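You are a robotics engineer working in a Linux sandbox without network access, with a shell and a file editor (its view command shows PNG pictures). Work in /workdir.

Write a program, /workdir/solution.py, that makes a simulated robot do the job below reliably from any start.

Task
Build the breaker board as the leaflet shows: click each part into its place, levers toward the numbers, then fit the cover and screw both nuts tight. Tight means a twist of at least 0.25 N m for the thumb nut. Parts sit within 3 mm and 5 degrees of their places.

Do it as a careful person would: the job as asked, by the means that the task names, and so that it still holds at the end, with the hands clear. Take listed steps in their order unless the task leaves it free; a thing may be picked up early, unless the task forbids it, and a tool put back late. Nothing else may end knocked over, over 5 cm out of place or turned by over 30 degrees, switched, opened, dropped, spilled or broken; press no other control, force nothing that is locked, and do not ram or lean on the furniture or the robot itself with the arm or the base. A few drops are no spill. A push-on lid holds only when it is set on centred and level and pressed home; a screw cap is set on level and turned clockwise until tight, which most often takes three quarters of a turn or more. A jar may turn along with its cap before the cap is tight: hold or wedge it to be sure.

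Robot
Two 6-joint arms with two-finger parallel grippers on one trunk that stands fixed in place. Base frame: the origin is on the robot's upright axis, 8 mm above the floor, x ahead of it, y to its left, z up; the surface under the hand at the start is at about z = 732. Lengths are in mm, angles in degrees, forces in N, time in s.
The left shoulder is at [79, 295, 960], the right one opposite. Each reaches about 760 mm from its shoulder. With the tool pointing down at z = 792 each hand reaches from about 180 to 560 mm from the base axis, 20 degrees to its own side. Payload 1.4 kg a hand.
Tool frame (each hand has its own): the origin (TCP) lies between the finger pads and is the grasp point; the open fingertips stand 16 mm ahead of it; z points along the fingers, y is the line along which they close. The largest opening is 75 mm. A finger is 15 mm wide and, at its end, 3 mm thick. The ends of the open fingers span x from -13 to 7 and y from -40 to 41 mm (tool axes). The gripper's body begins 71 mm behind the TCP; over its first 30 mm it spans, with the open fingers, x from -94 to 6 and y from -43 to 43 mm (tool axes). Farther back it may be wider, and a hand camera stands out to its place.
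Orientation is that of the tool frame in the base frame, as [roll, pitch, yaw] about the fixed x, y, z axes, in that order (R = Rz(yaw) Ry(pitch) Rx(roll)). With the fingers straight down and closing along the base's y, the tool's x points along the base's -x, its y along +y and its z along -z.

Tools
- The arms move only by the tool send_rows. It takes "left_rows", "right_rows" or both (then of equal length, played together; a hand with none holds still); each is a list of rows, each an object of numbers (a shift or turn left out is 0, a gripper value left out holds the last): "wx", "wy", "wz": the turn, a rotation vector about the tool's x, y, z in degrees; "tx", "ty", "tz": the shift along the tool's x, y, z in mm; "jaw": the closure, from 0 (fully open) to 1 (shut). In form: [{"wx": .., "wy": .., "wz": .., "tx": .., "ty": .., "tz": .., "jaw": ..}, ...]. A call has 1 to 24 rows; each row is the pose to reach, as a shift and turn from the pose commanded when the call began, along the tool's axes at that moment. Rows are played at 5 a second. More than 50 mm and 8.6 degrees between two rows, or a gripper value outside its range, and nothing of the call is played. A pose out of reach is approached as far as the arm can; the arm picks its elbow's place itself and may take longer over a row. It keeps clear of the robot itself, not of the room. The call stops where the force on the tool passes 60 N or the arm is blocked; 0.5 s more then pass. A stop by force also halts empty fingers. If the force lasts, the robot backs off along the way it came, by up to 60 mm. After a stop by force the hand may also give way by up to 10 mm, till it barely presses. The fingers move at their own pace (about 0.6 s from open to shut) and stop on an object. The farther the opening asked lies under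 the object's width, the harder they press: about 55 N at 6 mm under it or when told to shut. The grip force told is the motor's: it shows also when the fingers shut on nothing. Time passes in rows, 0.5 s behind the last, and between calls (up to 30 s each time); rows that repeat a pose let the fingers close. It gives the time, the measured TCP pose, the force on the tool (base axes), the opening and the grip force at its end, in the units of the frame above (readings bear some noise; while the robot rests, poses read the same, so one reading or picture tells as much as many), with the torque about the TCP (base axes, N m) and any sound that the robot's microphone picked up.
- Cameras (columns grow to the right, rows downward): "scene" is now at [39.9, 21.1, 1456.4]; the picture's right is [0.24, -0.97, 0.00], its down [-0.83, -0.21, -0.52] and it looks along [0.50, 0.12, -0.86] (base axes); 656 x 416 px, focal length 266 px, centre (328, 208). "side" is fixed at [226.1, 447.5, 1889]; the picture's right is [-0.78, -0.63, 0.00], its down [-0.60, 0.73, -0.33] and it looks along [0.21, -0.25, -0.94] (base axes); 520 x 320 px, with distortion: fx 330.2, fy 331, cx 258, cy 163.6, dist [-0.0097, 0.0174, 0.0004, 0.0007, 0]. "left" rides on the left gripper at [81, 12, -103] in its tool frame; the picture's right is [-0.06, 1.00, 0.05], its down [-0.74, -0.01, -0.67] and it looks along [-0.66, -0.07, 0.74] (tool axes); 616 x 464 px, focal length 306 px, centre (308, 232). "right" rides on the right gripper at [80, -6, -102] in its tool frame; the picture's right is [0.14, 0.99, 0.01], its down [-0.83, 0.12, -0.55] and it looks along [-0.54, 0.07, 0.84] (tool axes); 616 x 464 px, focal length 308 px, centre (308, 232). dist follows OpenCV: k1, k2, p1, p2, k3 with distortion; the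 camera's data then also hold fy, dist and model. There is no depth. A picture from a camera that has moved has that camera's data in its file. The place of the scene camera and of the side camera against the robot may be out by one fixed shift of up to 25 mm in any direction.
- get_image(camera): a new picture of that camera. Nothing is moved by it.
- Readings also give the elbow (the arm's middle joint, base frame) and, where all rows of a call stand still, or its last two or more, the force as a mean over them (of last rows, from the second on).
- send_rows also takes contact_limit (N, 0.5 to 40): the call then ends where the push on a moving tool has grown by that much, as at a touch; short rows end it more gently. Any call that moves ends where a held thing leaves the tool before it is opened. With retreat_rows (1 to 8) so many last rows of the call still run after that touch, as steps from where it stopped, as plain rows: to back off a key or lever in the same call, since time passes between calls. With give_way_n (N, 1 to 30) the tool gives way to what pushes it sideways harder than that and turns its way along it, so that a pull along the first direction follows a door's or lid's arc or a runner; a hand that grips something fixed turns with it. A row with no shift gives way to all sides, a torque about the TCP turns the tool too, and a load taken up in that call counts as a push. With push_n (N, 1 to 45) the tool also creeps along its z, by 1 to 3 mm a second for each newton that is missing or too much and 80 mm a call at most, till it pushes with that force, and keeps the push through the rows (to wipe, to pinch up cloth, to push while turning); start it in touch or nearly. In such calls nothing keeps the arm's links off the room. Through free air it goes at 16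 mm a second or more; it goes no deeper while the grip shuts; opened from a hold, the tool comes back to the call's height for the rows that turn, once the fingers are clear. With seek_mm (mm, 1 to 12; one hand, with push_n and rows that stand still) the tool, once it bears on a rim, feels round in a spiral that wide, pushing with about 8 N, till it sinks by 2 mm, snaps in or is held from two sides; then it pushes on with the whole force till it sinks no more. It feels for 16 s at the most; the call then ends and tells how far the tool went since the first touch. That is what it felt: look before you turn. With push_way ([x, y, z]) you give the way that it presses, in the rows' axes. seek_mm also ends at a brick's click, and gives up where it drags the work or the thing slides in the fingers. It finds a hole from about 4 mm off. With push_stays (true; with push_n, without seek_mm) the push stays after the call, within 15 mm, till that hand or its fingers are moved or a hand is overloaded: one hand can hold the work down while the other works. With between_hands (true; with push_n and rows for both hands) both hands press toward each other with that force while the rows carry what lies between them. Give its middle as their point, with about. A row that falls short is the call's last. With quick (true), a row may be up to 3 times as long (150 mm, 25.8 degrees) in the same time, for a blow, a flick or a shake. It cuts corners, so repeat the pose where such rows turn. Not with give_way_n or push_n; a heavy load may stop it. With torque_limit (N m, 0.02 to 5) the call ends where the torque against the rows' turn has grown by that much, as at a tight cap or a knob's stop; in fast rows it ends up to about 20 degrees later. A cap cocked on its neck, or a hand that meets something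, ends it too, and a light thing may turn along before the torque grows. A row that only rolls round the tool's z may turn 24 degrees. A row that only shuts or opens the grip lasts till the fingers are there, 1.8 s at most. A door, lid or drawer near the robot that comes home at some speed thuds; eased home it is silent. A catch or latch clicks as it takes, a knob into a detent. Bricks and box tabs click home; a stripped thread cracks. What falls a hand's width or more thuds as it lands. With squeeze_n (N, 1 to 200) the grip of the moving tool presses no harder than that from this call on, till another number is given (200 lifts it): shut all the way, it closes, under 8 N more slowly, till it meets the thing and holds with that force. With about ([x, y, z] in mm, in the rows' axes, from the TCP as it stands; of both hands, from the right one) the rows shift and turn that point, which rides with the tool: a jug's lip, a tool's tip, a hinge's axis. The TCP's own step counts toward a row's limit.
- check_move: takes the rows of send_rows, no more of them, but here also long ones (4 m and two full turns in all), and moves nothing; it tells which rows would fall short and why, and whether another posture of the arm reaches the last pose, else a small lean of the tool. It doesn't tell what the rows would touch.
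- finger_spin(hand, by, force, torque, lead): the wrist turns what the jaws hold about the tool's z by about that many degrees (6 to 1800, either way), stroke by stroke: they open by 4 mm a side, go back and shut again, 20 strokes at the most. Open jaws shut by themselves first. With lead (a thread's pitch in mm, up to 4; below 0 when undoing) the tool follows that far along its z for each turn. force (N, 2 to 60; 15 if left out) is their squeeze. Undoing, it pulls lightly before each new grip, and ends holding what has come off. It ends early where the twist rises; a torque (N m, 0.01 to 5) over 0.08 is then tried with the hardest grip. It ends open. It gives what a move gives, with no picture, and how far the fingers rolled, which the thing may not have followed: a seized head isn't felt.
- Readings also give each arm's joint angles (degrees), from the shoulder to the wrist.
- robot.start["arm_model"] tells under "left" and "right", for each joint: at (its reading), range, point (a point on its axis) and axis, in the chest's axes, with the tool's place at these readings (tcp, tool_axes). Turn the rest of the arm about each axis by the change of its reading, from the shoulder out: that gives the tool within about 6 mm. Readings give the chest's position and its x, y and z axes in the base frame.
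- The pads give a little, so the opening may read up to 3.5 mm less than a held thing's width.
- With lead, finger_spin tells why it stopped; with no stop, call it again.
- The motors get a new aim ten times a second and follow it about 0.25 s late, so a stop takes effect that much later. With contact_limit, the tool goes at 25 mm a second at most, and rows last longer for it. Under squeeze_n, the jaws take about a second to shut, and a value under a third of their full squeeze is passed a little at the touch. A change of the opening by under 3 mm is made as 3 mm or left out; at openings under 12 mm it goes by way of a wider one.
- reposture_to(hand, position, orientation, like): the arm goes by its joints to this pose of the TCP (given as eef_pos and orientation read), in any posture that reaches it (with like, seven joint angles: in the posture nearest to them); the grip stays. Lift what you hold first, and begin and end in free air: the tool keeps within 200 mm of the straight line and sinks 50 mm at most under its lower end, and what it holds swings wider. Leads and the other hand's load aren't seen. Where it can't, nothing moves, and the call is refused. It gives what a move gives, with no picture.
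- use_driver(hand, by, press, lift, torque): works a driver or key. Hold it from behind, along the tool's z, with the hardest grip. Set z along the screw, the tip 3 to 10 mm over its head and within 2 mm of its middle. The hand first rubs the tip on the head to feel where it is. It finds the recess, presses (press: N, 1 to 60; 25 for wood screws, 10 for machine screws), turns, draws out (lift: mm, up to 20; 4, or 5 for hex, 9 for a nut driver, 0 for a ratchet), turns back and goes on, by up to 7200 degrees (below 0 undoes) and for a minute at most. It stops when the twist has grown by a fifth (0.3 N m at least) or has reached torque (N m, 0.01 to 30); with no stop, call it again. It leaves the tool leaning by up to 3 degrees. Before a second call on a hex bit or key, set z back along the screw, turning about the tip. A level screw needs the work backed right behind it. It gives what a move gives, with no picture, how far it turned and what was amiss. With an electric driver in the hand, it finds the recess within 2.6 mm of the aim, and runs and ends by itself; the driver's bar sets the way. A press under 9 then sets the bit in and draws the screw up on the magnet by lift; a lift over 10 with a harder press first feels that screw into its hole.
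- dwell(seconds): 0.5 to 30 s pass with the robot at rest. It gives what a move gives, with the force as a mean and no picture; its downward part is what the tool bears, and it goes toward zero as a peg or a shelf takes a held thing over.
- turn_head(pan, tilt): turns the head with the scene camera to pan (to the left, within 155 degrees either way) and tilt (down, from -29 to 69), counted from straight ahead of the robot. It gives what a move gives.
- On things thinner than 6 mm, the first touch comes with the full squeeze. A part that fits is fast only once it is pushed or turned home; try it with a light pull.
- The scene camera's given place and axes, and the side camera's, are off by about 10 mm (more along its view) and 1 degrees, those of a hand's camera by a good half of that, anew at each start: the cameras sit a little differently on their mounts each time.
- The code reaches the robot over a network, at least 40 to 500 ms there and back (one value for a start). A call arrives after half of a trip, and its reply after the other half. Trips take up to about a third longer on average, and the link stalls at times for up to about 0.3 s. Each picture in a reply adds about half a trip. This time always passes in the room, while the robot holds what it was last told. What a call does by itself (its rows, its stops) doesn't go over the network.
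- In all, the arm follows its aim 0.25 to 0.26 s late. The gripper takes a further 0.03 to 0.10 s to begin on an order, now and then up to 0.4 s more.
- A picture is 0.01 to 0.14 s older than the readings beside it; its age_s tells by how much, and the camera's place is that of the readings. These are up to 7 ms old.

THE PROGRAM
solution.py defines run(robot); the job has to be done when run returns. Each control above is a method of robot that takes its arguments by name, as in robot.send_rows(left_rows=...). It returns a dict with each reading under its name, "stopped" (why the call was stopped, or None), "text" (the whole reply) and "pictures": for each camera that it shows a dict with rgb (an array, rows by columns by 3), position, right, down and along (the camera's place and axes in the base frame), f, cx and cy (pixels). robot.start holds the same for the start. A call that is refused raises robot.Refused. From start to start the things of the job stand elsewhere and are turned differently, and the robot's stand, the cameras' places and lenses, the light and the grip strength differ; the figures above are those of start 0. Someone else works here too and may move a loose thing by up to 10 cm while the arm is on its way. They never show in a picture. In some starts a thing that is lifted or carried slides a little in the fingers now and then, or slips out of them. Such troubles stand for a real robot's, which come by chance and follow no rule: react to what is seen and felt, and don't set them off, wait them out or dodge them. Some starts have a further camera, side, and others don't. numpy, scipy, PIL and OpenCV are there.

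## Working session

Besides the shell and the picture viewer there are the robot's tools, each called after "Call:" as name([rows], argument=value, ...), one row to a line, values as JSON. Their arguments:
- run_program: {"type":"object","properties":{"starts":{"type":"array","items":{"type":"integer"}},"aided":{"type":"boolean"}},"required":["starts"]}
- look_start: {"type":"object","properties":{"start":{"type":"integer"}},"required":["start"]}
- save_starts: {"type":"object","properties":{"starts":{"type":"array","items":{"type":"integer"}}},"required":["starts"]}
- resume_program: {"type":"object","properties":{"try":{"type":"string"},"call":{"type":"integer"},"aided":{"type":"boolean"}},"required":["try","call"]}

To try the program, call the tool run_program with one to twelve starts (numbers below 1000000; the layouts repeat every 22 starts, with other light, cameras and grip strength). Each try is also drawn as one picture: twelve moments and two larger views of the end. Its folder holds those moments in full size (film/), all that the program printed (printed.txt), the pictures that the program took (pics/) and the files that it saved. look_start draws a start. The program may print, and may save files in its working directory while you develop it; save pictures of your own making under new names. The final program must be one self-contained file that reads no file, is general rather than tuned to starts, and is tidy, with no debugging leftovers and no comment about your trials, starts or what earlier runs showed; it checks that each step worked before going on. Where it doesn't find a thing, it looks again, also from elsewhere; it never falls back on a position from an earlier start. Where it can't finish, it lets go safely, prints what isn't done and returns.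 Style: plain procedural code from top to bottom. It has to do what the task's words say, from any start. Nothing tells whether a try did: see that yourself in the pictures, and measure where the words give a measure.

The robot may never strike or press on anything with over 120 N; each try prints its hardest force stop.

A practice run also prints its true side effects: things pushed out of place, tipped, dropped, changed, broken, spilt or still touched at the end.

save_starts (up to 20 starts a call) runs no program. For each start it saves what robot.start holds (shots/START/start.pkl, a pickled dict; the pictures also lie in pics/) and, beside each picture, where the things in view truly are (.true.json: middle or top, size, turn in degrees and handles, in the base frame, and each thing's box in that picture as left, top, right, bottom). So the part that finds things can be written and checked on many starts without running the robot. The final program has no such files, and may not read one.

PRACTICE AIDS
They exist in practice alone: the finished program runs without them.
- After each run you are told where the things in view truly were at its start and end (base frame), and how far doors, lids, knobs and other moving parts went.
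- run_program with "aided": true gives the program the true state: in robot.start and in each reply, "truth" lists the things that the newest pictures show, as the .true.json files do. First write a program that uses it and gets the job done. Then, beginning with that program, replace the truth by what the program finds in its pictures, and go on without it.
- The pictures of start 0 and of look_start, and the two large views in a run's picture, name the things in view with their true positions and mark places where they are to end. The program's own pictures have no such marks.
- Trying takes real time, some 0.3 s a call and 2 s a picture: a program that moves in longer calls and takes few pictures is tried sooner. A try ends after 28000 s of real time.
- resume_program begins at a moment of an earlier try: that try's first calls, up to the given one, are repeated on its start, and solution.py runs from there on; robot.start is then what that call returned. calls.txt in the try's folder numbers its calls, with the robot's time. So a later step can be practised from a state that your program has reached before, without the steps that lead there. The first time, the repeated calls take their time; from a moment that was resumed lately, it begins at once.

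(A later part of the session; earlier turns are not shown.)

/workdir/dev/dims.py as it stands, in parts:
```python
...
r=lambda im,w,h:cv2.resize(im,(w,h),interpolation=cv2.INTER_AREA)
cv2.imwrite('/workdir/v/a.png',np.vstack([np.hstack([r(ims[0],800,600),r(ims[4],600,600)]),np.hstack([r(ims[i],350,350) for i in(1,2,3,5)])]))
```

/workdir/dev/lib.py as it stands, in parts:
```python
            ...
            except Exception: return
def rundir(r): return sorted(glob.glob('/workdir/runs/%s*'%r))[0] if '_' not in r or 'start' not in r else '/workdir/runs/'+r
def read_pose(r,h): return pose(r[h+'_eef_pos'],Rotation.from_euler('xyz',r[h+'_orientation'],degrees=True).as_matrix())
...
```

Call:
run_program(starts=[114378,414163,567826,827173,96006,860925,386603,515817,607210,845931])

```text
start 114378: the program ran to its end; ended at 2005 s after 1245 calls; force stops 0; side effects: none; picture: runs/049_start114378/film.png
truly, at the start (base frame, mm): breaker board back plate middle [649.0, 168.0, 768.0], turned -113.0 degrees; breaker board cover middle [671.0, 523.0, 767.0], turned -78.0 degrees; main switch middle [309.0, 524.0, 751.0], turned 109.0 degrees; earth leakage unit middle [390.0, -365.0, 751.0], turned -120.0 degrees; surge arrester middle [449.0, 469.0, 769.0], turned 78.0 degrees; stove circuit breaker middle [519.0, -126.0, 769.0], turned -123.0 degrees; geyser circuit breaker middle [685.0, -30.0, 769.0], turned -68.0 degrees; plug circuit breaker middle [475.0, -285.0, 769.0], turned -104.0 degrees; plug circuit breaker middle [493.0, -18.0, 769.0], turned 44.0 degrees; light circuit breaker middle [512.0, 393.0, 769.0], turned -76.0 degrees; light circuit breaker middle [733.0, -229.0, 769.0], turned -55.0 degrees; blanking module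 middle [375.0, 337.0, 741.0], turned 19.0 degrees; neutral bar middle [518.0, 300.0, 738.0], turned -141.0 degrees; earth bar middle [513.0, -216.0, 738.0], turned 7.0 degrees; thumb nut middle [748.0, -64.0, 739.0], turned -169.0 degrees; thumb nut middle [465.0, 230.0, 739.0], turned -37.0 degrees
truly, at the end (base frame, mm): breaker board back plate middle [375.0, 18.0, 768.0], turned -89.0 degrees; breaker board cover middle [375.0, 18.0, 773.0], turned -89.0 degrees; main switch middle [361.0, 120.0, 777.0], turned -89.0 degrees; earth leakage unit middle [361.0, 79.0, 777.0], turned -89.0 degrees; surge arrester middle [362.0, 49.0, 777.0], turned -89.0 degrees; stove circuit breaker middle [362.0, 28.0, 777.0], turned -89.0 degrees; geyser circuit breaker middle [363.0, 8.0, 777.0], turned -89.0 degrees; plug circuit breaker middle [363.0, -12.0, 777.0], turned -89.0 degrees; plug circuit breaker middle [364.0, -33.0, 777.0], turned -89.0 degrees; light circuit breaker middle [364.0, -53.0, 777.0], turned -89.0 degrees; light circuit breaker middle [364.0, -74.0, 777.0], turned -89.0 degrees; blanking module middle [365.0, -94.0, 772.0], turned -89.0 degrees; neutral bar middle [425.0, 81.0, 752.0], turned 91.0 degrees; earth bar middle [427.0, -42.0, 752.0], turned 91.0 degrees; thumb nut middle [365.0, -121.0, 797.0], turned -166.0 degrees; thumb nut middle [360.0, 157.0, 797.0], turned -140.0 degrees
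The board is built.

start 414163: the program ran to its end; ended at 1989 s after 1232 calls; force stops 0; side effects: none; picture: runs/049_start414163/film.png
truly, at the start (base frame, mm): breaker board back plate middle [560.0, 77.0, 773.0], turned -90.0 degrees; breaker board cover middle [557.0, 409.0, 771.0], turned -88.0 degrees; main switch middle [262.0, 534.0, 757.0], turned 140.0 degrees; earth leakage unit middle [475.0, -272.0, 757.0], turned 91.0 degrees; surge arrester middle [676.0, -115.0, 773.0], turned 108.0 degrees; stove circuit breaker middle [565.0, -396.0, 773.0], turned 88.0 degrees; geyser circuit breaker middle [415.0, 272.0, 773.0], turned 107.0 degrees; plug circuit breaker middle [537.0, -148.0, 773.0], turned 114.0 degrees; plug circuit breaker middle [308.0, 305.0, 773.0], turned -94.0 degrees; light circuit breaker middle [635.0, -208.0, 773.0], turned -104.0 degrees; light circuit breaker middle [653.0, -293.0, 773.0], turned -64.0 degrees; blanking module middle [286.0, 395.0, 747.0], turned -158.0 degrees; neutral bar middle [324.0, 154.0, 744.0], turned 65.0 degrees; earth bar middle [357.0, -114.0, 744.0], turned 135.0 degrees; thumb nut middle [545.0, -274.0, 746.0], turned 6.0 degrees; thumb nut middle [446.0, -84.0, 746.0], turned 80.0 degrees
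truly, at the end (base frame, mm): breaker board back plate middle [390.0, -5.0, 773.0], turned -93.0 degrees; breaker board cover middle [390.0, -5.0, 777.0], turned -93.0 degrees; main switch middle [384.0, 91.0, 781.0], turned -93.0 degrees; earth leakage unit middle [382.0, 53.0, 781.0], turned -93.0 degrees; surge arrester middle [380.0, 25.0, 781.0], turned -93.0 degrees; stove circuit breaker middle [379.0, 5.0, 781.0], turned -93.0 degrees; geyser circuit breaker middle [378.0, -14.0, 781.0], turned -93.0 degrees; plug circuit breaker middle [377.0, -33.0, 781.0], turned -93.0 degrees; plug circuit breaker middle [376.0, -52.0, 781.0], turned -93.0 degrees; light circuit breaker middle [375.0, -71.0, 781.0], turned -93.0 degrees; light circuit breaker middle [374.0, -90.0, 781.0], turned -93.0 degrees; blanking module middle [373.0, -109.0, 776.0], turned 87.0 degrees; neutral bar middle [441.0, 50.0, 758.0], turned 87.0 degrees; earth bar middle [435.0, -64.0, 758.0], turned 87.0 degrees; thumb nut middle [372.0, -134.0, 799.0], turned -35.0 degrees; thumb nut middle [386.0, 126.0, 799.0], turned 165.0 degrees
The board is built.

start 567826: the program ran to its end; ended at 2290 s after 1377 calls; force stops 0; side effects: none; picture: runs/049_start567826/film.png
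truly, at the start (base frame, mm): breaker board back plate middle [625.0, -6.0, 769.0], turned -118.0 degrees; breaker board cover middle [644.0, 333.0, 768.0], turned -103.0 degrees; main switch middle [415.0, -375.0, 753.0], turned -61.0 degrees; earth leakage unit middle [527.0, 398.0, 753.0], turned 161.0 degrees; surge arrester middle [423.0, -453.0, 770.0], turned -111.0 degrees; stove circuit breaker middle [413.0, 103.0, 770.0], turned 74.0 degrees; geyser circuit breaker middle [441.0, -265.0, 770.0], turned -96.0 degrees; plug circuit breaker middle [657.0, -286.0, 770.0], turned -65.0 degrees; plug circuit breaker middle [629.0, -410.0, 770.0], turned -93.0 degrees; light circuit breaker middle [361.0, 218.0, 770.0], turned 61.0 degrees; light circuit breaker middle [615.0, -208.0, 770.0], turned -80.0 degrees; blanking module middle [389.0, 312.0, 744.0], turned 2.0 degrees; neutral bar middle [292.0, -257.0, 741.0], turned 9.0 degrees; earth bar middle [365.0, -18.0, 741.0], turned 132.0 degrees; thumb nut middle [444.0, -97.0, 743.0], turned -143.0 degrees; thumb nut middle [415.0, 139.0, 743.0], turned 10.0 degrees
truly, at the end (base frame, mm): breaker board back plate middle [354.0, 23.0, 769.0], turned -98.0 degrees; breaker board cover middle [355.0, 23.0, 773.0], turned -98.0 degrees; main switch middle [356.0, 118.0, 777.0], turned -98.0 degrees; earth leakage unit middle [351.0, 81.0, 777.0], turned -98.0 degrees; surge arrester middle [347.0, 53.0, 777.0], turned -98.0 degrees; stove circuit breaker middle [344.0, 34.0, 777.0], turned -98.0 degrees; geyser circuit breaker middle [342.0, 15.0, 777.0], turned -98.0 degrees; plug circuit breaker middle [337.0, -22.0, 777.0], turned -98.0 degrees; plug circuit breaker middle [339.0, -4.0, 777.0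], turned -98.0 degrees; light circuit breaker middle [334.0, -41.0, 777.0], turned -98.0 degrees; light circuit breaker middle [332.0, -60.0, 777.0], turned -98.0 degrees; blanking module middle [329.0, -78.0, 773.0], turned 83.0 degrees; neutral bar middle [409.0, 73.0, 754.0], turned -97.0 degrees; earth bar middle [393.0, -40.0, 754.0], turned 82.0 degrees; thumb nut middle [326.0, -103.0, 795.0], turned -115.0 degrees; thumb nut middle [361.0, 152.0, 795.0], turned -67.0 degrees
The board is built.

start 827173: the program ran to its end; ended at 1895 s after 1256 calls; force stops 0; side effects: none; picture: runs/049_start827173/film.png
truly, at the start (base frame, mm): breaker board back plate middle [548.0, 10.0, 768.0], turned -100.0 degrees; breaker board cover middle [533.0, 500.0, 767.0], turned 180.0 degrees; main switch middle [396.0, -171.0, 752.0], turned 29.0 degrees; earth leakage unit middle [380.0, 361.0, 752.0], turned 116.0 degrees; surge arrester middle [522.0, 198.0, 769.0], turned -99.0 degrees; stove circuit breaker middle [495.0, 282.0, 769.0], turned -75.0 degrees; geyser circuit breaker middle [421.0, -342.0, 769.0], turned 30.0 degrees; plug circuit breaker middle [569.0, -298.0, 769.0], turned 106.0 degrees; plug circuit breaker middle [516.0, -237.0, 769.0], turned -94.0 degrees; light circuit breaker middle [333.0, -378.0, 769.0], turned -103.0 degrees; light circuit breaker middle [588.0, -403.0, 769.0], turned -75.0 degrees; blanking module middle [619.0, 207.0, 743.0], turned -58.0 degrees; neutral bar middle [331.0, 206.0, 740.0], turned -164.0 degrees; earth bar middle [507.0, -469.0, 740.0], turned 140.0 degrees; thumb nut middle [358.0, -39.0, 742.0], turned 136.0 degrees; thumb nut middle [686.0, 18.0, 742.0], turned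 -78.0 degrees
truly, at the end (base frame, mm): breaker board back plate middle [361.0, -2.0, 768.0], turned -83.0 degrees; breaker board cover middle [361.0, -3.0, 772.0], turned -84.0 degrees; main switch middle [339.0, 90.0, 776.0], turned -83.0 degrees; earth leakage unit middle [343.0, 53.0, 776.0], turned -83.0 degrees; surge arrester middle [347.0, 25.0, 776.0], turned -84.0 degrees; stove circuit breaker middle [349.0, 6.0, 776.0], turned -84.0 degrees; geyser circuit breaker middle [351.0, -13.0, 776.0], turned -83.0 degrees; plug circuit breaker middle [355.0, -50.0, 776.0], turned -83.0 degrees; plug circuit breaker middle [353.0, -31.0, 776.0], turned -83.0 degrees; light circuit breaker middle [358.0, -69.0, 776.0], turned -83.0 degrees; light circuit breaker middle [360.0, -87.0, 776.0], turned -83.0 degrees; blanking module middle [362.0, -106.0, 772.0], turned 97.0 degrees; neutral bar middle [401.0, 60.0, 753.0], turned 97.0 degrees; earth bar middle [414.0, -52.0, 753.0], turned 97.0 degrees; thumb nut middle [365.0, -130.0, 794.0], turned 28.0 degrees; thumb nut middle [335.0, 124.0, 794.0], turned -31.0 degrees
The board is built.

start 96006: the program ran to its end; ended at 2346 s after 1334 calls; force stops 0; side effects: none; picture: runs/049_start96006/film.png
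truly, at the start (base frame, mm): breaker board back plate middle [585.0, -99.0, 782.0], turned -116.0 degrees; breaker board cover middle [681.0, 226.0, 780.0], turned -111.0 degrees; main switch middle [370.0, 211.0, 765.0], turned -7.0 degrees; earth leakage unit middle [692.0, -478.0, 765.0], turned -139.0 degrees; surge arrester middle [443.0, -327.0, 783.0], turned 35.0 degrees; stove circuit breaker middle [474.0, 210.0, 783.0], turned -96.0 degrees; geyser circuit breaker middle [436.0, -388.0, 783.0], turned 39.0 degrees; plug circuit breaker middle [483.0, -505.0, 783.0], turned 101.0 degrees; plug circuit breaker middle [493.0, 150.0, 783.0], turned 83.0 degrees; light circuit breaker middle [563.0, -301.0, 783.0], turned 86.0 degrees; light circuit breaker middle [536.0, -434.0, 783.0], turned 88.0 degrees; blanking module middle [469.0, 282.0, 754.0], turned 77.0 degrees; neutral bar middle [328.0, -46.0, 751.0], turned -146.0 degrees; earth bar middle [447.0, 57.0, 751.0], turned 127.0 degrees; thumb nut middle [436.0, -91.0, 753.0], turned 45.0 degrees; thumb nut middle [401.0, 395.0, 753.0], turned -154.0 degrees
truly, at the end (base frame, mm): breaker board back plate middle [354.0, -16.0, 782.0], turned -96.0 degrees; breaker board cover middle [355.0, -15.0, 787.0], turned -96.0 degrees; main switch middle [352.0, 89.0, 791.0], turned -96.0 degrees; earth leakage unit middle [348.0, 48.0, 791.0], turned -96.0 degrees; surge arrester middle [345.0, 17.0, 791.0], turned -96.0 degrees; stove circuit breaker middle [343.0, -4.0, 791.0], turned -96.0 degrees; geyser circuit breaker middle [341.0, -25.0, 791.0], turned -96.0 degrees; plug circuit breaker middle [339.0, -45.0, 791.0], turned -96.0 degrees; plug circuit breaker middle [337.0, -66.0, 791.0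], turned -96.0 degrees; light circuit breaker middle [333.0, -107.0, 791.0], turned -96.0 degrees; light circuit breaker middle [335.0, -87.0, 791.0], turned -96.0 degrees; blanking module middle [331.0, -129.0, 786.0], turned -96.0 degrees; neutral bar middle [412.0, 41.0, 766.0], turned 85.0 degrees; earth bar middle [400.0, -83.0, 766.0], turned 84.0 degrees; thumb nut middle [328.0, -155.0, 811.0], turned -157.0 degrees; thumb nut middle [356.0, 126.0, 811.0], turned -73.0 degrees
The board is built.

start 860925: the program ran to its end; ended at 2010 s after 1321 calls; force stops 0; side effects: none; picture: runs/049_start860925/film.png
truly, at the start (base frame, mm): breaker board back plate middle [605.0, 108.0, 780.0], turned -70.0 degrees; breaker board cover middle [696.0, 473.0, 778.0], turned -93.0 degrees; main switch middle [463.0, 531.0, 764.0], turned -58.0 degrees; earth leakage unit middle [472.0, -407.0, 764.0], turned -158.0 degrees; surge arrester middle [585.0, -87.0, 781.0], turned -96.0 degrees; stove circuit breaker middle [492.0, -173.0, 781.0], turned 114.0 degrees; geyser circuit breaker middle [508.0, -284.0, 781.0], turned 61.0 degrees; plug circuit breaker middle [472.0, -124.0, 781.0], turned -93.0 degrees; plug circuit breaker middle [550.0, 409.0, 781.0], turned -92.0 degrees; light circuit breaker middle [506.0, 354.0, 781.0], turned -110.0 degrees; light circuit breaker middle [641.0, -172.0, 781.0], turned -69.0 degrees; blanking module middle [304.0, 179.0, 755.0], turned -126.0 degrees; neutral bar middle [389.0, 50.0, 752.0], turned -80.0 degrees; earth bar middle [401.0, 163.0, 752.0], turned 43.0 degrees; thumb nut middle [357.0, -57.0, 754.0], turned 166.0 degrees; thumb nut middle [553.0, 485.0, 754.0], turned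 -159.0 degrees
truly, at the end (base frame, mm): breaker board back plate middle [381.0, -6.0, 780.0], turned -81.0 degrees; breaker board cover middle [381.0, -7.0, 784.0], turned -82.0 degrees; main switch middle [356.0, 84.0, 788.0], turned -81.0 degrees; earth leakage unit middle [361.0, 48.0, 788.0], turned -82.0 degrees; surge arrester middle [365.0, 20.0, 788.0], turned -81.0 degrees; stove circuit breaker middle [368.0, 2.0, 788.0], turned -81.0 degrees; geyser circuit breaker middle [371.0, -16.0, 788.0], turned -81.0 degrees; plug circuit breaker middle [374.0, -35.0, 788.0], turned -81.0 degrees; plug circuit breaker middle [377.0, -53.0, 788.0], turned -81.0 degrees; light circuit breaker middle [380.0, -72.0, 788.0], turned -81.0 degrees; light circuit breaker middle [382.0, -90.0, 788.0], turned -81.0 degrees; blanking module middle [385.0, -108.0, 784.0], turned 99.0 degrees; neutral bar middle [418.0, 56.0, 766.0], turned 99.0 degrees; earth bar middle [435.0, -54.0, 766.0], turned -81.0 degrees; thumb nut middle [389.0, -132.0, 806.0], turned 78.0 degrees; thumb nut middle [350.0, 117.0, 806.0], turned 149.0 degrees
The board is built.

start 386603: the program ran to its end; ended at 2000 s after 1297 calls; force stops 0; side effects: none; picture: runs/049_start386603/film.png
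truly, at the start (base frame, mm): breaker board back plate middle [525.0, 39.0, 777.0], turned -99.0 degrees; breaker board cover middle [665.0, 446.0, 776.0], turned 109.0 degrees; main switch middle [410.0, 453.0, 760.0], turned -61.0 degrees; earth leakage unit middle [375.0, -350.0, 760.0], turned 52.0 degrees; surge arrester middle [553.0, 222.0, 778.0], turned 82.0 degrees; stove circuit breaker middle [505.0, 286.0, 778.0], turned 85.0 degrees; geyser circuit breaker middle [649.0, -312.0, 778.0], turned 94.0 degrees; plug circuit breaker middle [521.0, -438.0, 778.0], turned 59.0 degrees; plug circuit breaker middle [466.0, -214.0, 778.0], turned -112.0 degrees; light circuit breaker middle [475.0, -294.0, 778.0], turned -47.0 degrees; light circuit breaker middle [577.0, -189.0, 778.0], turned -89.0 degrees; blanking module middle [322.0, 145.0, 750.0], turned 50.0 degrees; neutral bar middle [345.0, 56.0, 747.0], turned 178.0 degrees; earth bar middle [367.0, -26.0, 747.0], turned 127.0 degrees; thumb nut middle [665.0, -16.0, 748.0], turned 1.0 degrees; thumb nut middle [300.0, 244.0, 748.0], turned -168.0 degrees
truly, at the end (base frame, mm): breaker board back plate middle [357.0, 22.0, 777.0], turned -88.0 degrees; breaker board cover middle [357.0, 21.0, 782.0], turned -88.0 degrees; main switch middle [341.0, 124.0, 786.0], turned -88.0 degrees; earth leakage unit middle [343.0, 83.0, 786.0], turned -88.0 degrees; surge arrester middle [344.0, 52.0, 786.0], turned -88.0 degrees; stove circuit breaker middle [345.0, 32.0, 786.0], turned -88.0 degrees; geyser circuit breaker middle [345.0, 11.0, 786.0], turned -88.0 degrees; plug circuit breaker middle [347.0, -30.0, 786.0], turned -88.0 degrees; plug circuit breaker middle [346.0, -9.0, 786.0], turned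 -88.0 degrees; light circuit breaker middle [347.0, -50.0, 786.0], turned -88.0 degrees; light circuit breaker middle [348.0, -71.0, 786.0], turned -88.0 degrees; blanking module middle [349.0, -91.0, 781.0], turned 92.0 degrees; neutral bar middle [406.0, 85.0, 761.0], turned 92.0 degrees; earth bar middle [411.0, -38.0, 761.0], turned 92.0 degrees; thumb nut middle [350.0, -118.0, 806.0], turned 159.0 degrees; thumb nut middle [340.0, 161.0, 806.0], turned 172.0 degrees
The board is built.

start 515817: the program ran to its end; ended at 1998 s after 1326 calls; force stops 0; side effects: none; picture: runs/049_start515817/film.png
truly, at the start (base frame, mm): breaker board back plate middle [595.0, 68.0, 772.0], turned -104.0 degrees; breaker board cover middle [735.0, 441.0, 770.0], turned -81.0 degrees; main switch middle [416.0, 11.0, 756.0], turned 58.0 degrees; earth leakage unit middle [414.0, 434.0, 756.0], turned 26.0 degrees; surge arrester middle [571.0, -152.0, 773.0], turned 108.0 degrees; stove circuit breaker middle [588.0, -208.0, 773.0], turned 96.0 degrees; geyser circuit breaker middle [588.0, 271.0, 773.0], turned -98.0 degrees; plug circuit breaker middle [389.0, -387.0, 773.0], turned -90.0 degrees; plug circuit breaker middle [426.0, -292.0, 773.0], turned 110.0 degrees; light circuit breaker middle [458.0, -217.0, 773.0], turned -116.0 degrees; light circuit breaker middle [501.0, 324.0, 773.0], turned 72.0 degrees; blanking module middle [586.0, 432.0, 746.0], turned -135.0 degrees; neutral bar middle [266.0, -24.0, 743.0], turned 27.0 degrees; earth bar middle [428.0, -118.0, 743.0], turned -161.0 degrees; thumb nut middle [270.0, -217.0, 744.0], turned 46.0 degrees; thumb nut middle [368.0, 226.0, 744.0], turned 170.0 degrees
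truly, at the end (base frame, mm): breaker board back plate middle [331.0, -7.0, 772.0], turned -84.0 degrees; breaker board cover middle [332.0, -7.0, 776.0], turned -84.0 degrees; main switch middle [310.0, 89.0, 780.0], turned -84.0 degrees; earth leakage unit middle [314.0, 50.0, 780.0], turned -84.0 degrees; surge arrester middle [317.0, 21.0, 780.0], turned -84.0 degrees; stove circuit breaker middle [319.0, 1.0, 780.0], turned -85.0 degrees; geyser circuit breaker middle [321.0, -18.0, 780.0], turned -84.0 degrees; plug circuit breaker middle [324.0, -57.0, 780.0], turned -84.0 degrees; plug circuit breaker middle [323.0, -38.0, 780.0], turned -85.0 degrees; light circuit breaker middle [326.0, -77.0, 780.0], turned -85.0 degrees; light circuit breaker middle [328.0, -97.0, 780.0], turned -84.0 degrees; blanking module middle [330.0, -116.0, 776.0], turned 96.0 degrees; neutral bar middle [374.0, 56.0, 757.0], turned 96.0 degrees; earth bar middle [386.0, -61.0, 757.0], turned 95.0 degrees; thumb nut middle [333.0, -142.0, 799.0], turned -142.0 degrees; thumb nut middle [306.0, 125.0, 799.0], turned -149.0 degrees
The board is built.

start 607210: the program ran to its end; ended at 2292 s after 1338 calls; force stops 0; side effects: none; picture: runs/049_start607210/film.png
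truly, at the start (base frame, mm): breaker board back plate middle [591.0, -31.0, 769.0], turned 82.0 degrees; breaker board cover middle [701.0, 321.0, 767.0], turned -98.0 degrees; main switch middle [450.0, 315.0, 752.0], turned -53.0 degrees; earth leakage unit middle [354.0, -299.0, 752.0], turned -80.0 degrees; surge arrester middle [381.0, -473.0, 770.0], turned -99.0 degrees; stove circuit breaker middle [479.0, -358.0, 770.0], turned 65.0 degrees; geyser circuit breaker middle [653.0, -311.0, 770.0], turned -121.0 degrees; plug circuit breaker middle [643.0, -246.0, 770.0], turned 73.0 degrees; plug circuit breaker middle [505.0, -443.0, 770.0], turned 77.0 degrees; light circuit breaker middle [566.0, 321.0, 770.0], turned -126.0 degrees; light circuit breaker middle [503.0, 221.0, 770.0], turned 82.0 degrees; blanking module middle [497.0, 521.0, 742.0], turned -53.0 degrees; neutral bar middle [348.0, -94.0, 739.0], turned 168.0 degrees; earth bar middle [738.0, -383.0, 739.0], turned -120.0 degrees; thumb nut middle [417.0, 180.0, 741.0], turned -3.0 degrees; thumb nut middle [481.0, -212.0, 741.0], turned -35.0 degrees
truly, at the end (base frame, mm): breaker board back plate middle [383.0, -29.0, 769.0], turned 88.0 degrees; breaker board cover middle [383.0, -28.0, 773.0], turned 89.0 degrees; main switch middle [392.0, -130.0, 778.0], turned 88.0 degrees; earth leakage unit middle [393.0, -90.0, 778.0], turned 88.0 degrees; surge arrester middle [394.0, -59.0, 778.0], turned 89.0 degrees; stove circuit breaker middle [395.0, -39.0, 778.0], turned 88.0 degrees; geyser circuit breaker middle [395.0, -19.0, 778.0], turned 89.0 degrees; plug circuit breaker middle [396.0, 21.0, 778.0], turned 88.0 degrees; plug circuit breaker middle [396.0, 1.0, 778.0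], turned 88.0 degrees; light circuit breaker middle [397.0, 61.0, 778.0], turned 88.0 degrees; light circuit breaker middle [397.0, 41.0, 778.0], turned 89.0 degrees; blanking module middle [398.0, 81.0, 773.0], turned 89.0 degrees; neutral bar middle [331.0, -88.0, 753.0], turned 88.0 degrees; earth bar middle [334.0, 33.0, 753.0], turned 88.0 degrees; thumb nut middle [398.0, 107.0, 797.0], turned 168.0 degrees; thumb nut middle [391.0, -166.0, 797.0], turned 137.0 degrees
The board is built.

start 845931: the program ran to its end; ended at 2701 s after 1488 calls; force stops 0; side effects: none; picture: runs/049_start845931/film.png
truly, at the start (base frame, mm): breaker board back plate middle [545.0, -39.0, 779.0], turned -90.0 degrees; breaker board cover middle [812.0, 286.0, 777.0], turned 166.0 degrees; main switch middle [382.0, 387.0, 761.0], turned 127.0 degrees; earth leakage unit middle [379.0, -351.0, 761.0], turned 122.0 degrees; surge arrester middle [671.0, -449.0, 780.0], turned 81.0 degrees; stove circuit breaker middle [558.0, -391.0, 780.0], turned -102.0 degrees; geyser circuit breaker middle [521.0, 302.0, 780.0], turned 84.0 degrees; plug circuit breaker middle [509.0, -244.0, 780.0], turned -107.0 degrees; plug circuit breaker middle [528.0, -562.0, 780.0], turned -85.0 degrees; light circuit breaker middle [524.0, 161.0, 780.0], turned -86.0 degrees; light circuit breaker middle [500.0, -477.0, 780.0], turned -100.0 degrees; blanking module middle [652.0, 464.0, 750.0], turned -28.0 degrees; neutral bar middle [394.0, -146.0, 747.0], turned -25.0 degrees; earth bar middle [377.0, 26.0, 747.0], turned 7.0 degrees; thumb nut middle [654.0, -661.0, 749.0], turned -175.0 degrees; thumb nut middle [293.0, -117.0, 749.0], turned -36.0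 degrees
truly, at the end (base frame, mm): breaker board back plate middle [366.0, -22.0, 779.0], turned -100.0 degrees; breaker board cover middle [366.0, -23.0, 784.0], turned -100.0 degrees; main switch middle [373.0, 86.0, 788.0], turned -101.0 degrees; earth leakage unit middle [365.0, 44.0, 788.0], turned -100.0 degrees; surge arrester middle [360.0, 12.0, 788.0], turned -101.0 degrees; stove circuit breaker middle [356.0, -9.0, 788.0], turned -101.0 degrees; geyser circuit breaker middle [352.0, -30.0, 788.0], turned -101.0 degrees; plug circuit breaker middle [348.0, -51.0, 788.0], turned -101.0 degrees; plug circuit breaker middle [344.0, -72.0, 788.0], turned -100.0 degrees; light circuit breaker middle [340.0, -94.0, 788.0], turned -100.0 degrees; light circuit breaker middle [336.0, -115.0, 788.0], turned -101.0 degrees; blanking module middle [332.0, -136.0, 783.0], turned -101.0 degrees; neutral bar middle [431.0, 32.0, 762.0], turned 79.0 degrees; earth bar middle [408.0, -95.0, 762.0], turned 80.0 degrees; thumb nut middle [380.0, 124.0, 809.0], turned -24.0 degrees; thumb nut middle [327.0, -163.0, 809.0], turned -67.0 degrees
The board is built.
```

```bash
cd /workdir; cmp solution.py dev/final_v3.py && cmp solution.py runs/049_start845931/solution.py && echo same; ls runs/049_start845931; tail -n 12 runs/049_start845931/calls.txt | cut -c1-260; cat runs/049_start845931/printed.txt
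cat > dev/ends.py <<'EOF'
import sys,glob,cv2,numpy as np
ims=[]
for d in sorted(glob.glob('/workdir/runs/%s*'%sys.argv[1])):
    f=sorted(glob.glob(d+'/film/*.png'));a,b=cv2.imread(f[1]),cv2.imread(f[-1]);h,w=a.shape[:2]
    c=lambda im:cv2.resize(im[:int(.8*h),int(.2*w):int(.8*w)],(320,270))
    im=np.hstack([c(a),c(b)]);cv2.putText(im,d.split('start')[1],(3,14),0,.5,(0,255,255),1);ims.append(im)
ims+=[ims[0]*0]*(len(ims)%2)
cv2.imwrite('/workdir/v/b.png',np.vstack([np.hstack(ims[i:i+2]) for i in range(0,len(ims),2)]))
EOF
python3 dev/ends.py 049
```

```text
same
calls.txt
film
film.png
pics
printed.txt
solution.py
1477 2683.0 s send_rows
1478 2683.4 s get_image
1479 2685.1 s send_rows
1480 2686.4 s send_rows
1481 2687.8 s send_rows
1482 2688.9 s reposture_to
1483 2690.3 s send_rows
1484 2691.7 s send_rows
1485 2693.1 s send_rows
1486 2694.1 s reposture_to
1487 2699.8 s send_rows
1488 2701.0 s send_rows
The board is built.
```

View /workdir/v/b.png

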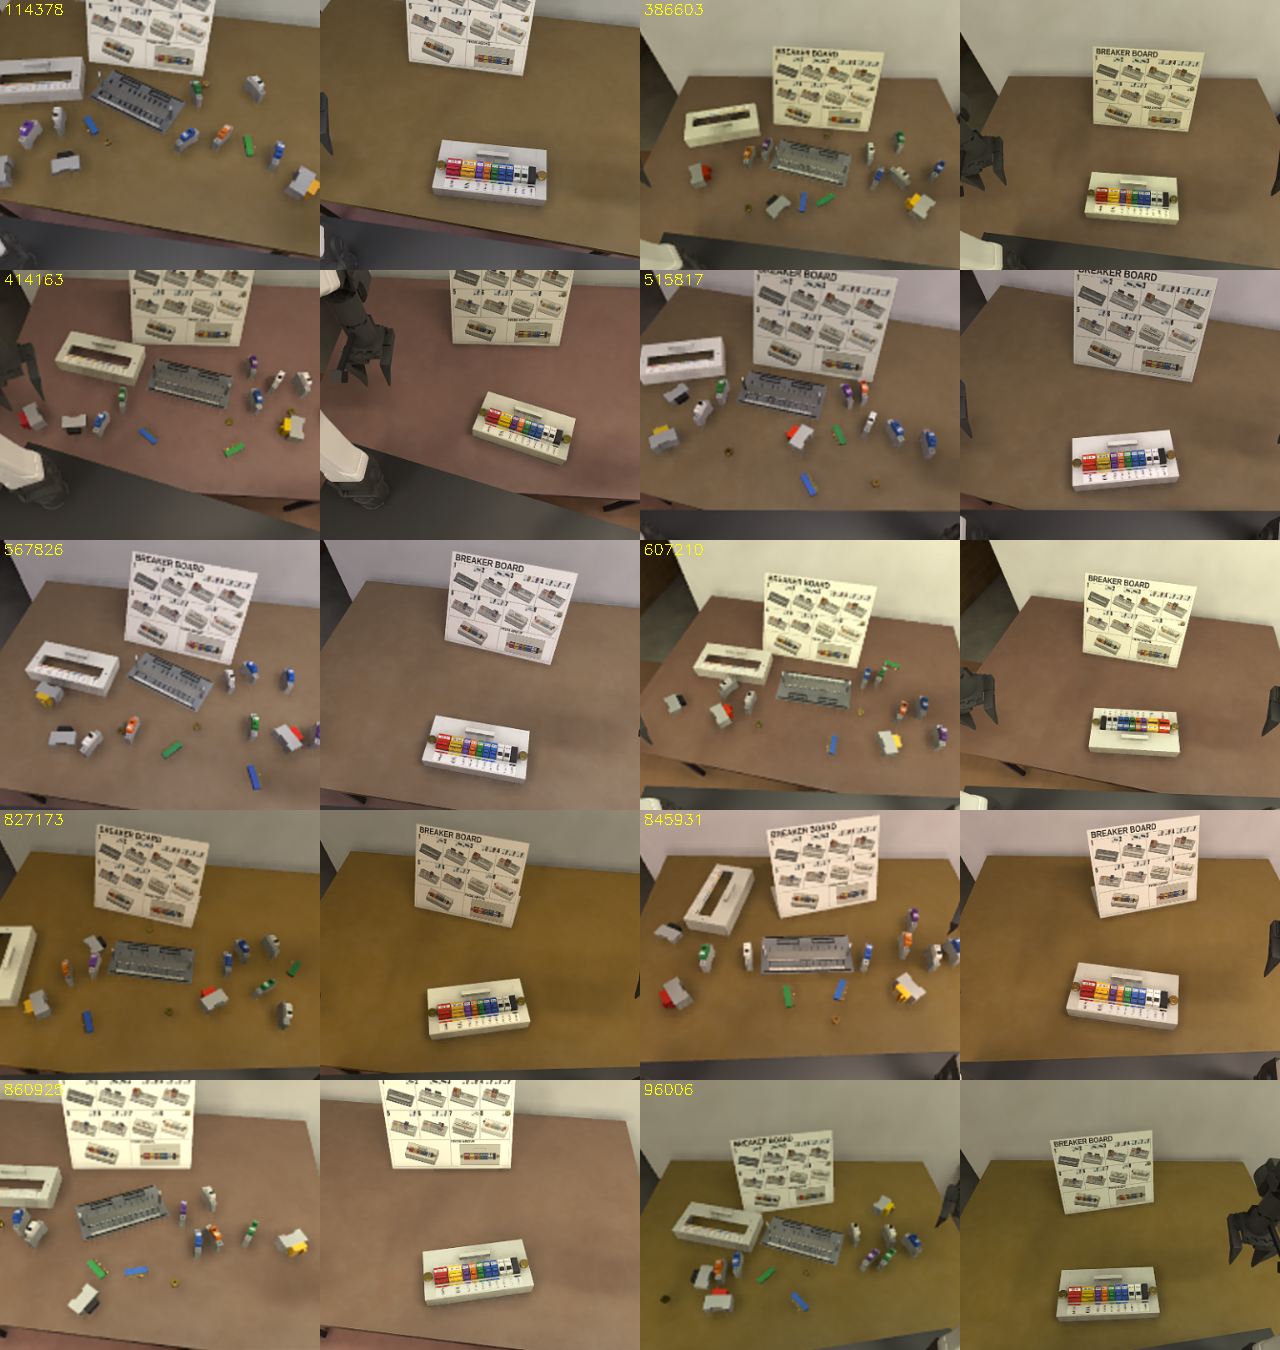

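```bash
cd /workdir && sed -n 1,40p solution.py; grep -n -i "start [0-9]\|trial\|earlier\|practice\|debug\|todo" solution.py; grep -n "print(" solution.py; sed -n '/^def play/,/^def /p' solution.py
```

```text
"""Builds the breaker board: bars, modules, cover and thumb nuts, in the leaflet's order.

Lengths are in mm and angles in degrees. A pose is a 4 x 4 matrix; a twist is a small
change of a pose in its own axes (three shifts, three turns).
"""
from contextlib import suppress
from itertools import product
from types import SimpleNamespace as Record

import cv2
import numpy as np
from scipy.spatial.distance import cdist
from scipy.spatial.transform import Rotation

S = Record()
HANDS = ('left', 'right')
OTHER = {'left': 'right', 'right': 'left'}
SIDE = {'left': 1, 'right': -1}


# ---------------------------------------------------------------- poses

def turn(vector):
    return cv2.Rodrigues(np.radians(np.asarray(vector, float)))[0]


def pose(place=(0, 0, 0), axes=np.eye(3)):
    T = np.eye(4)
    T[:3, :3], T[:3, 3] = axes, place
    return T


def shift(x, y, z):
    return pose((x, y, z))


def rot(axis, angle):
    """Turn about x, y or z (0, 1, 2); an array of angles gives an array of poses."""
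    angle = np.radians(angle)
    i, j = (axis + 1) % 3, (axis + 2) % 3
1384:def footprint(thing, rest):
1400:        under = cells(carry(spots @ rest, footprint(thing, rest)))
1430:    touching = (sample(room, cells(carry(path, footprint(thing, resting_poses(thing.kind)[0])))) < 5).any(1)
1472:    under, moves = carry(T, footprint(thing, rest_of(thing, T))), []
2405:        print(f'Giving up: {trouble}.')
2412:    print(f'Not done: {", ".join(kind for kind, _ in steps_left())}.' if steps_left() else 'The board is built.')
def play(aims, gaps=None, rest=2, **options):
    """Plays rows of joint aims for one hand or both, then some rows of rest; long steps are divided."""
    poses = {hand: [S.arms[hand].aim] for hand in aims}
    for i in range(max(len(rows) for rows in aims.values()) + rest):
        steps = {hand: (poses[hand][-1], forward(hand, rows[min(i, len(rows) - 1)].clip(AIM_LOW, AIM_HIGH)))
                 for hand, rows in aims.items()}
        changes = [twist(inv(A) @ B) for A, B in steps.values()]
        longest = max(max(size(change[:3]) / 49, size(change[3:]) / 8.4) for change in changes)
        parts = 1 + int(longest / (3 if options.get('quick') else 1))
        for hand, (A, B) in steps.items():
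            poses[hand] += [between(A, B, (k + 1) / parts) for k in range(parts)]
    for first in range(1, len(poses[hand]), 24):
        rows = {}
        for hand in aims:
            back, jaw = inv(S.arms[hand].aim), {'jaw': float(1 - gaps[hand] / 75)} if gaps else {}
            rows[hand + '_rows'] = [dict(zip(('tx', 'ty', 'tz', 'wx', 'wy', 'wz'), twist(back @ T).round(6).tolist()), **jaw)
                                    for T in poses[hand][first:first + 24]]
        reply = note_reply(S.robot.send_rows(**rows, **options))
        if reply['stopped'] or 'out of reach' in reply['text']:
            for hand in HANDS:
                realign(hand)
            raise Setback('a move was cut short')
        for hand in aims:
            S.arms[hand].aim = poses[hand][first:first + 24][-1]
    return reply


def lead(hand, path):
```

```bash
cd /workdir && for d in runs/049_*; do echo "$d: $(grep reposture $d/calls.txt | awk '{printf "%s ",$1}') of $(tail -1 $d/calls.txt | cut -d' ' -f1)"; done; python3 - <<'EOF'
import glob,cv2,numpy as np
c={'114378':(495,53),'386603':(1172,119),'414163':(532,331),'515817':(1166,365),'567826':(527,647),'607210':(1158,653),'827173':(487,912),'845931':(1170,895),'860925':(482,1155),'96006':(1128,1197)}
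ims=[]
for k,(x,y) in c.items():
    im=cv2.imread(sorted(glob.glob(f'/workdir/runs/049_start{k}/film/*.png'))[-1]);h,w=im.shape[:2]
    X=.2*w+(x%320)/320*.6*w;Y=(y%270)/270*.8*h
    p=cv2.resize(cv2.getRectSubPix(im,(int(.12*w),int(.06*w)),(X,Y)),(400,200),interpolation=cv2.INTER_CUBIC);cv2.putText(p,k,(3,14),0,.5,(0,0,255),1);ims.append(p)
ims+=[ims[0]*0]*2
cv2.imwrite('/workdir/v/a.png',np.vstack([np.hstack(ims[i:i+3]) for i in range(0,12,3)]))
EOF
```

```text
runs/049_start114378: 1066 1067 1227 1228 1239 1243  of 1245
runs/049_start386603: 65 69 1066 1067 1272 1273 1292 1296  of 1297
runs/049_start414163: 1056 1057 1212 1213 1226 1230  of 1232
runs/049_start515817: 1125 1126 1307 1308 1321 1325  of 1326
runs/049_start567826: 331 332 336 340 485 489 1128 1129 1327 1328 1358 1359 1372 1376  of 1377
runs/049_start607210: 466 470 1106 1107 1319 1320 1333 1337  of 1338
runs/049_start827173: 1059 1060 1238 1239 1251 1255  of 1256
runs/049_start845931: 73 77 1219 1220 1468 1469 1482 1486  of 1488
runs/049_start860925: 1109 1110 1305 1306 1316 1320  of 1321
runs/049_start96006: 1134 1135 1315 1316 1329 1333  of 1334
```

View /workdir/v/a.png

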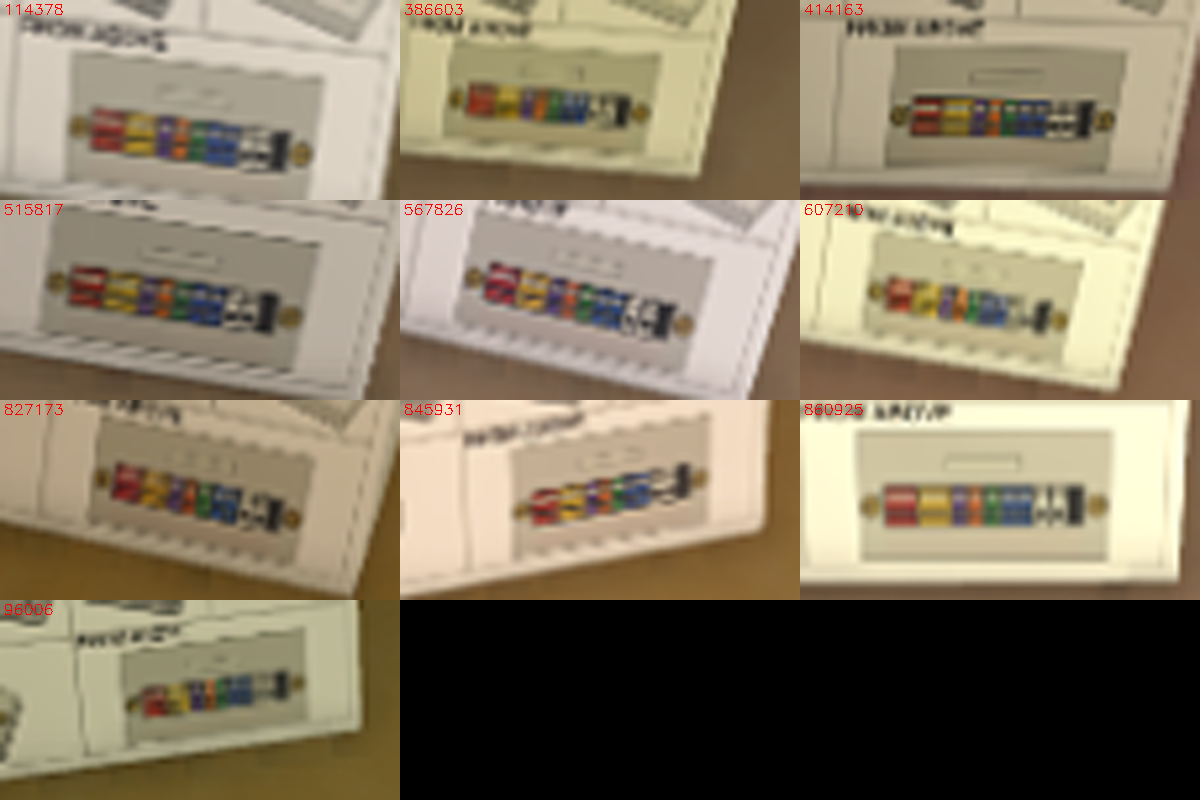

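```bash
cd /workdir && python3 - <<'EOF'
import glob,cv2,os,numpy as np
rows=[]
for k,n in(('386603',65),('567826',331),('567826',485),('607210',466),('845931',73)):
    f=sorted((int(os.path.basename(p).split('_')[0]),p) for p in glob.glob(f'/workdir/runs/049_start{k}/pics/*.png'))
    sel=[x for x in f if x[0]<n][-3:]+[x for x in f if x[0]>n][:2];r=[]
    for i,p in sel:
        im=cv2.imread(p);im=cv2.resize(cv2.convertScaleAbs(im,alpha=min(1.8,110/np.median(im))),(340,256),interpolation=cv2.INTER_AREA);cv2.putText(im,k+' '+os.path.basename(p)[:-4],(3,14),0,.5,(0,255,255),1);r.append(im)
    rows.append(np.hstack(r))
cv2.imwrite('/workdir/v/a.png',np.vstack(rows))
EOF
```

```text
(no output)
```

View /workdir/v/a.png

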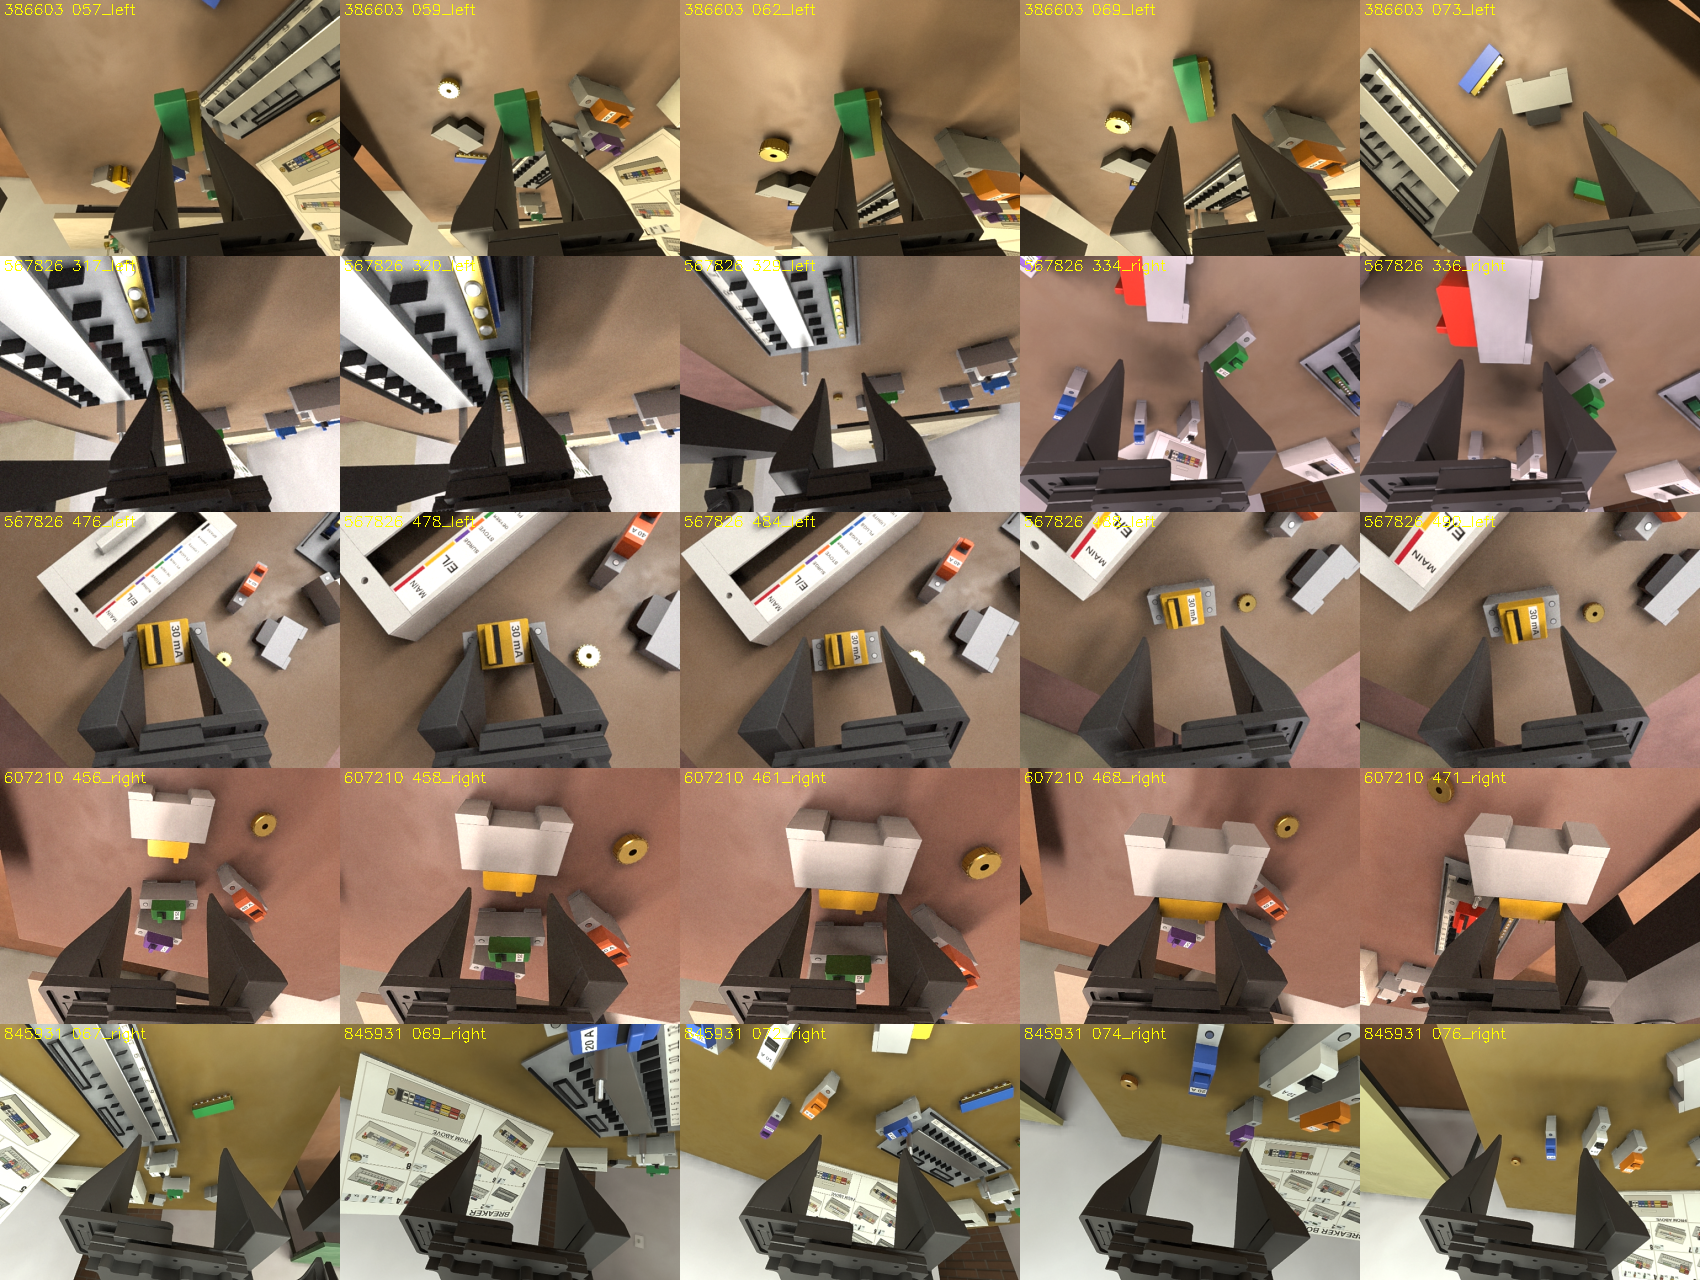

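```bash
cd /workdir && python3 - <<'EOF'
import glob,cv2,os,numpy as np
rows=[]
for k,n in(('386603',65),('567826',331),('567826',485),('607210',466),('845931',73)):
    f=sorted((int(os.path.basename(p).split('_')[0]),p) for p in glob.glob(f'/workdir/runs/049_start{k}/pics/*.png'));f=[p for i,p in f if i]
    g=[int(l.split()[0]) for l in open(f'/workdir/runs/049_start{k}/calls.txt') if 'get_image' in l];print(k,len(f),len(g));f=list(zip(g,f))
    sel=[x for x in f if x[0]<n][-3:]+[x for x in f if x[0]>n][:2];r=[]
    for i,p in sel:
        im=cv2.imread(p);im=cv2.resize(cv2.convertScaleAbs(im,alpha=min(1.8,110/np.median(im))),(340,256),interpolation=cv2.INTER_AREA);cv2.putText(im,'%s call %d'%(k,i),(3,14),0,.5,(0,255,255),1);r.append(im)
    rows.append(np.hstack(r))
cv2.imwrite('/workdir/v/a.png',np.vstack(rows))
EOF
```

```text
386603 287 287
567826 295 295
567826 295 295
607210 291 291
845931 315 315
```

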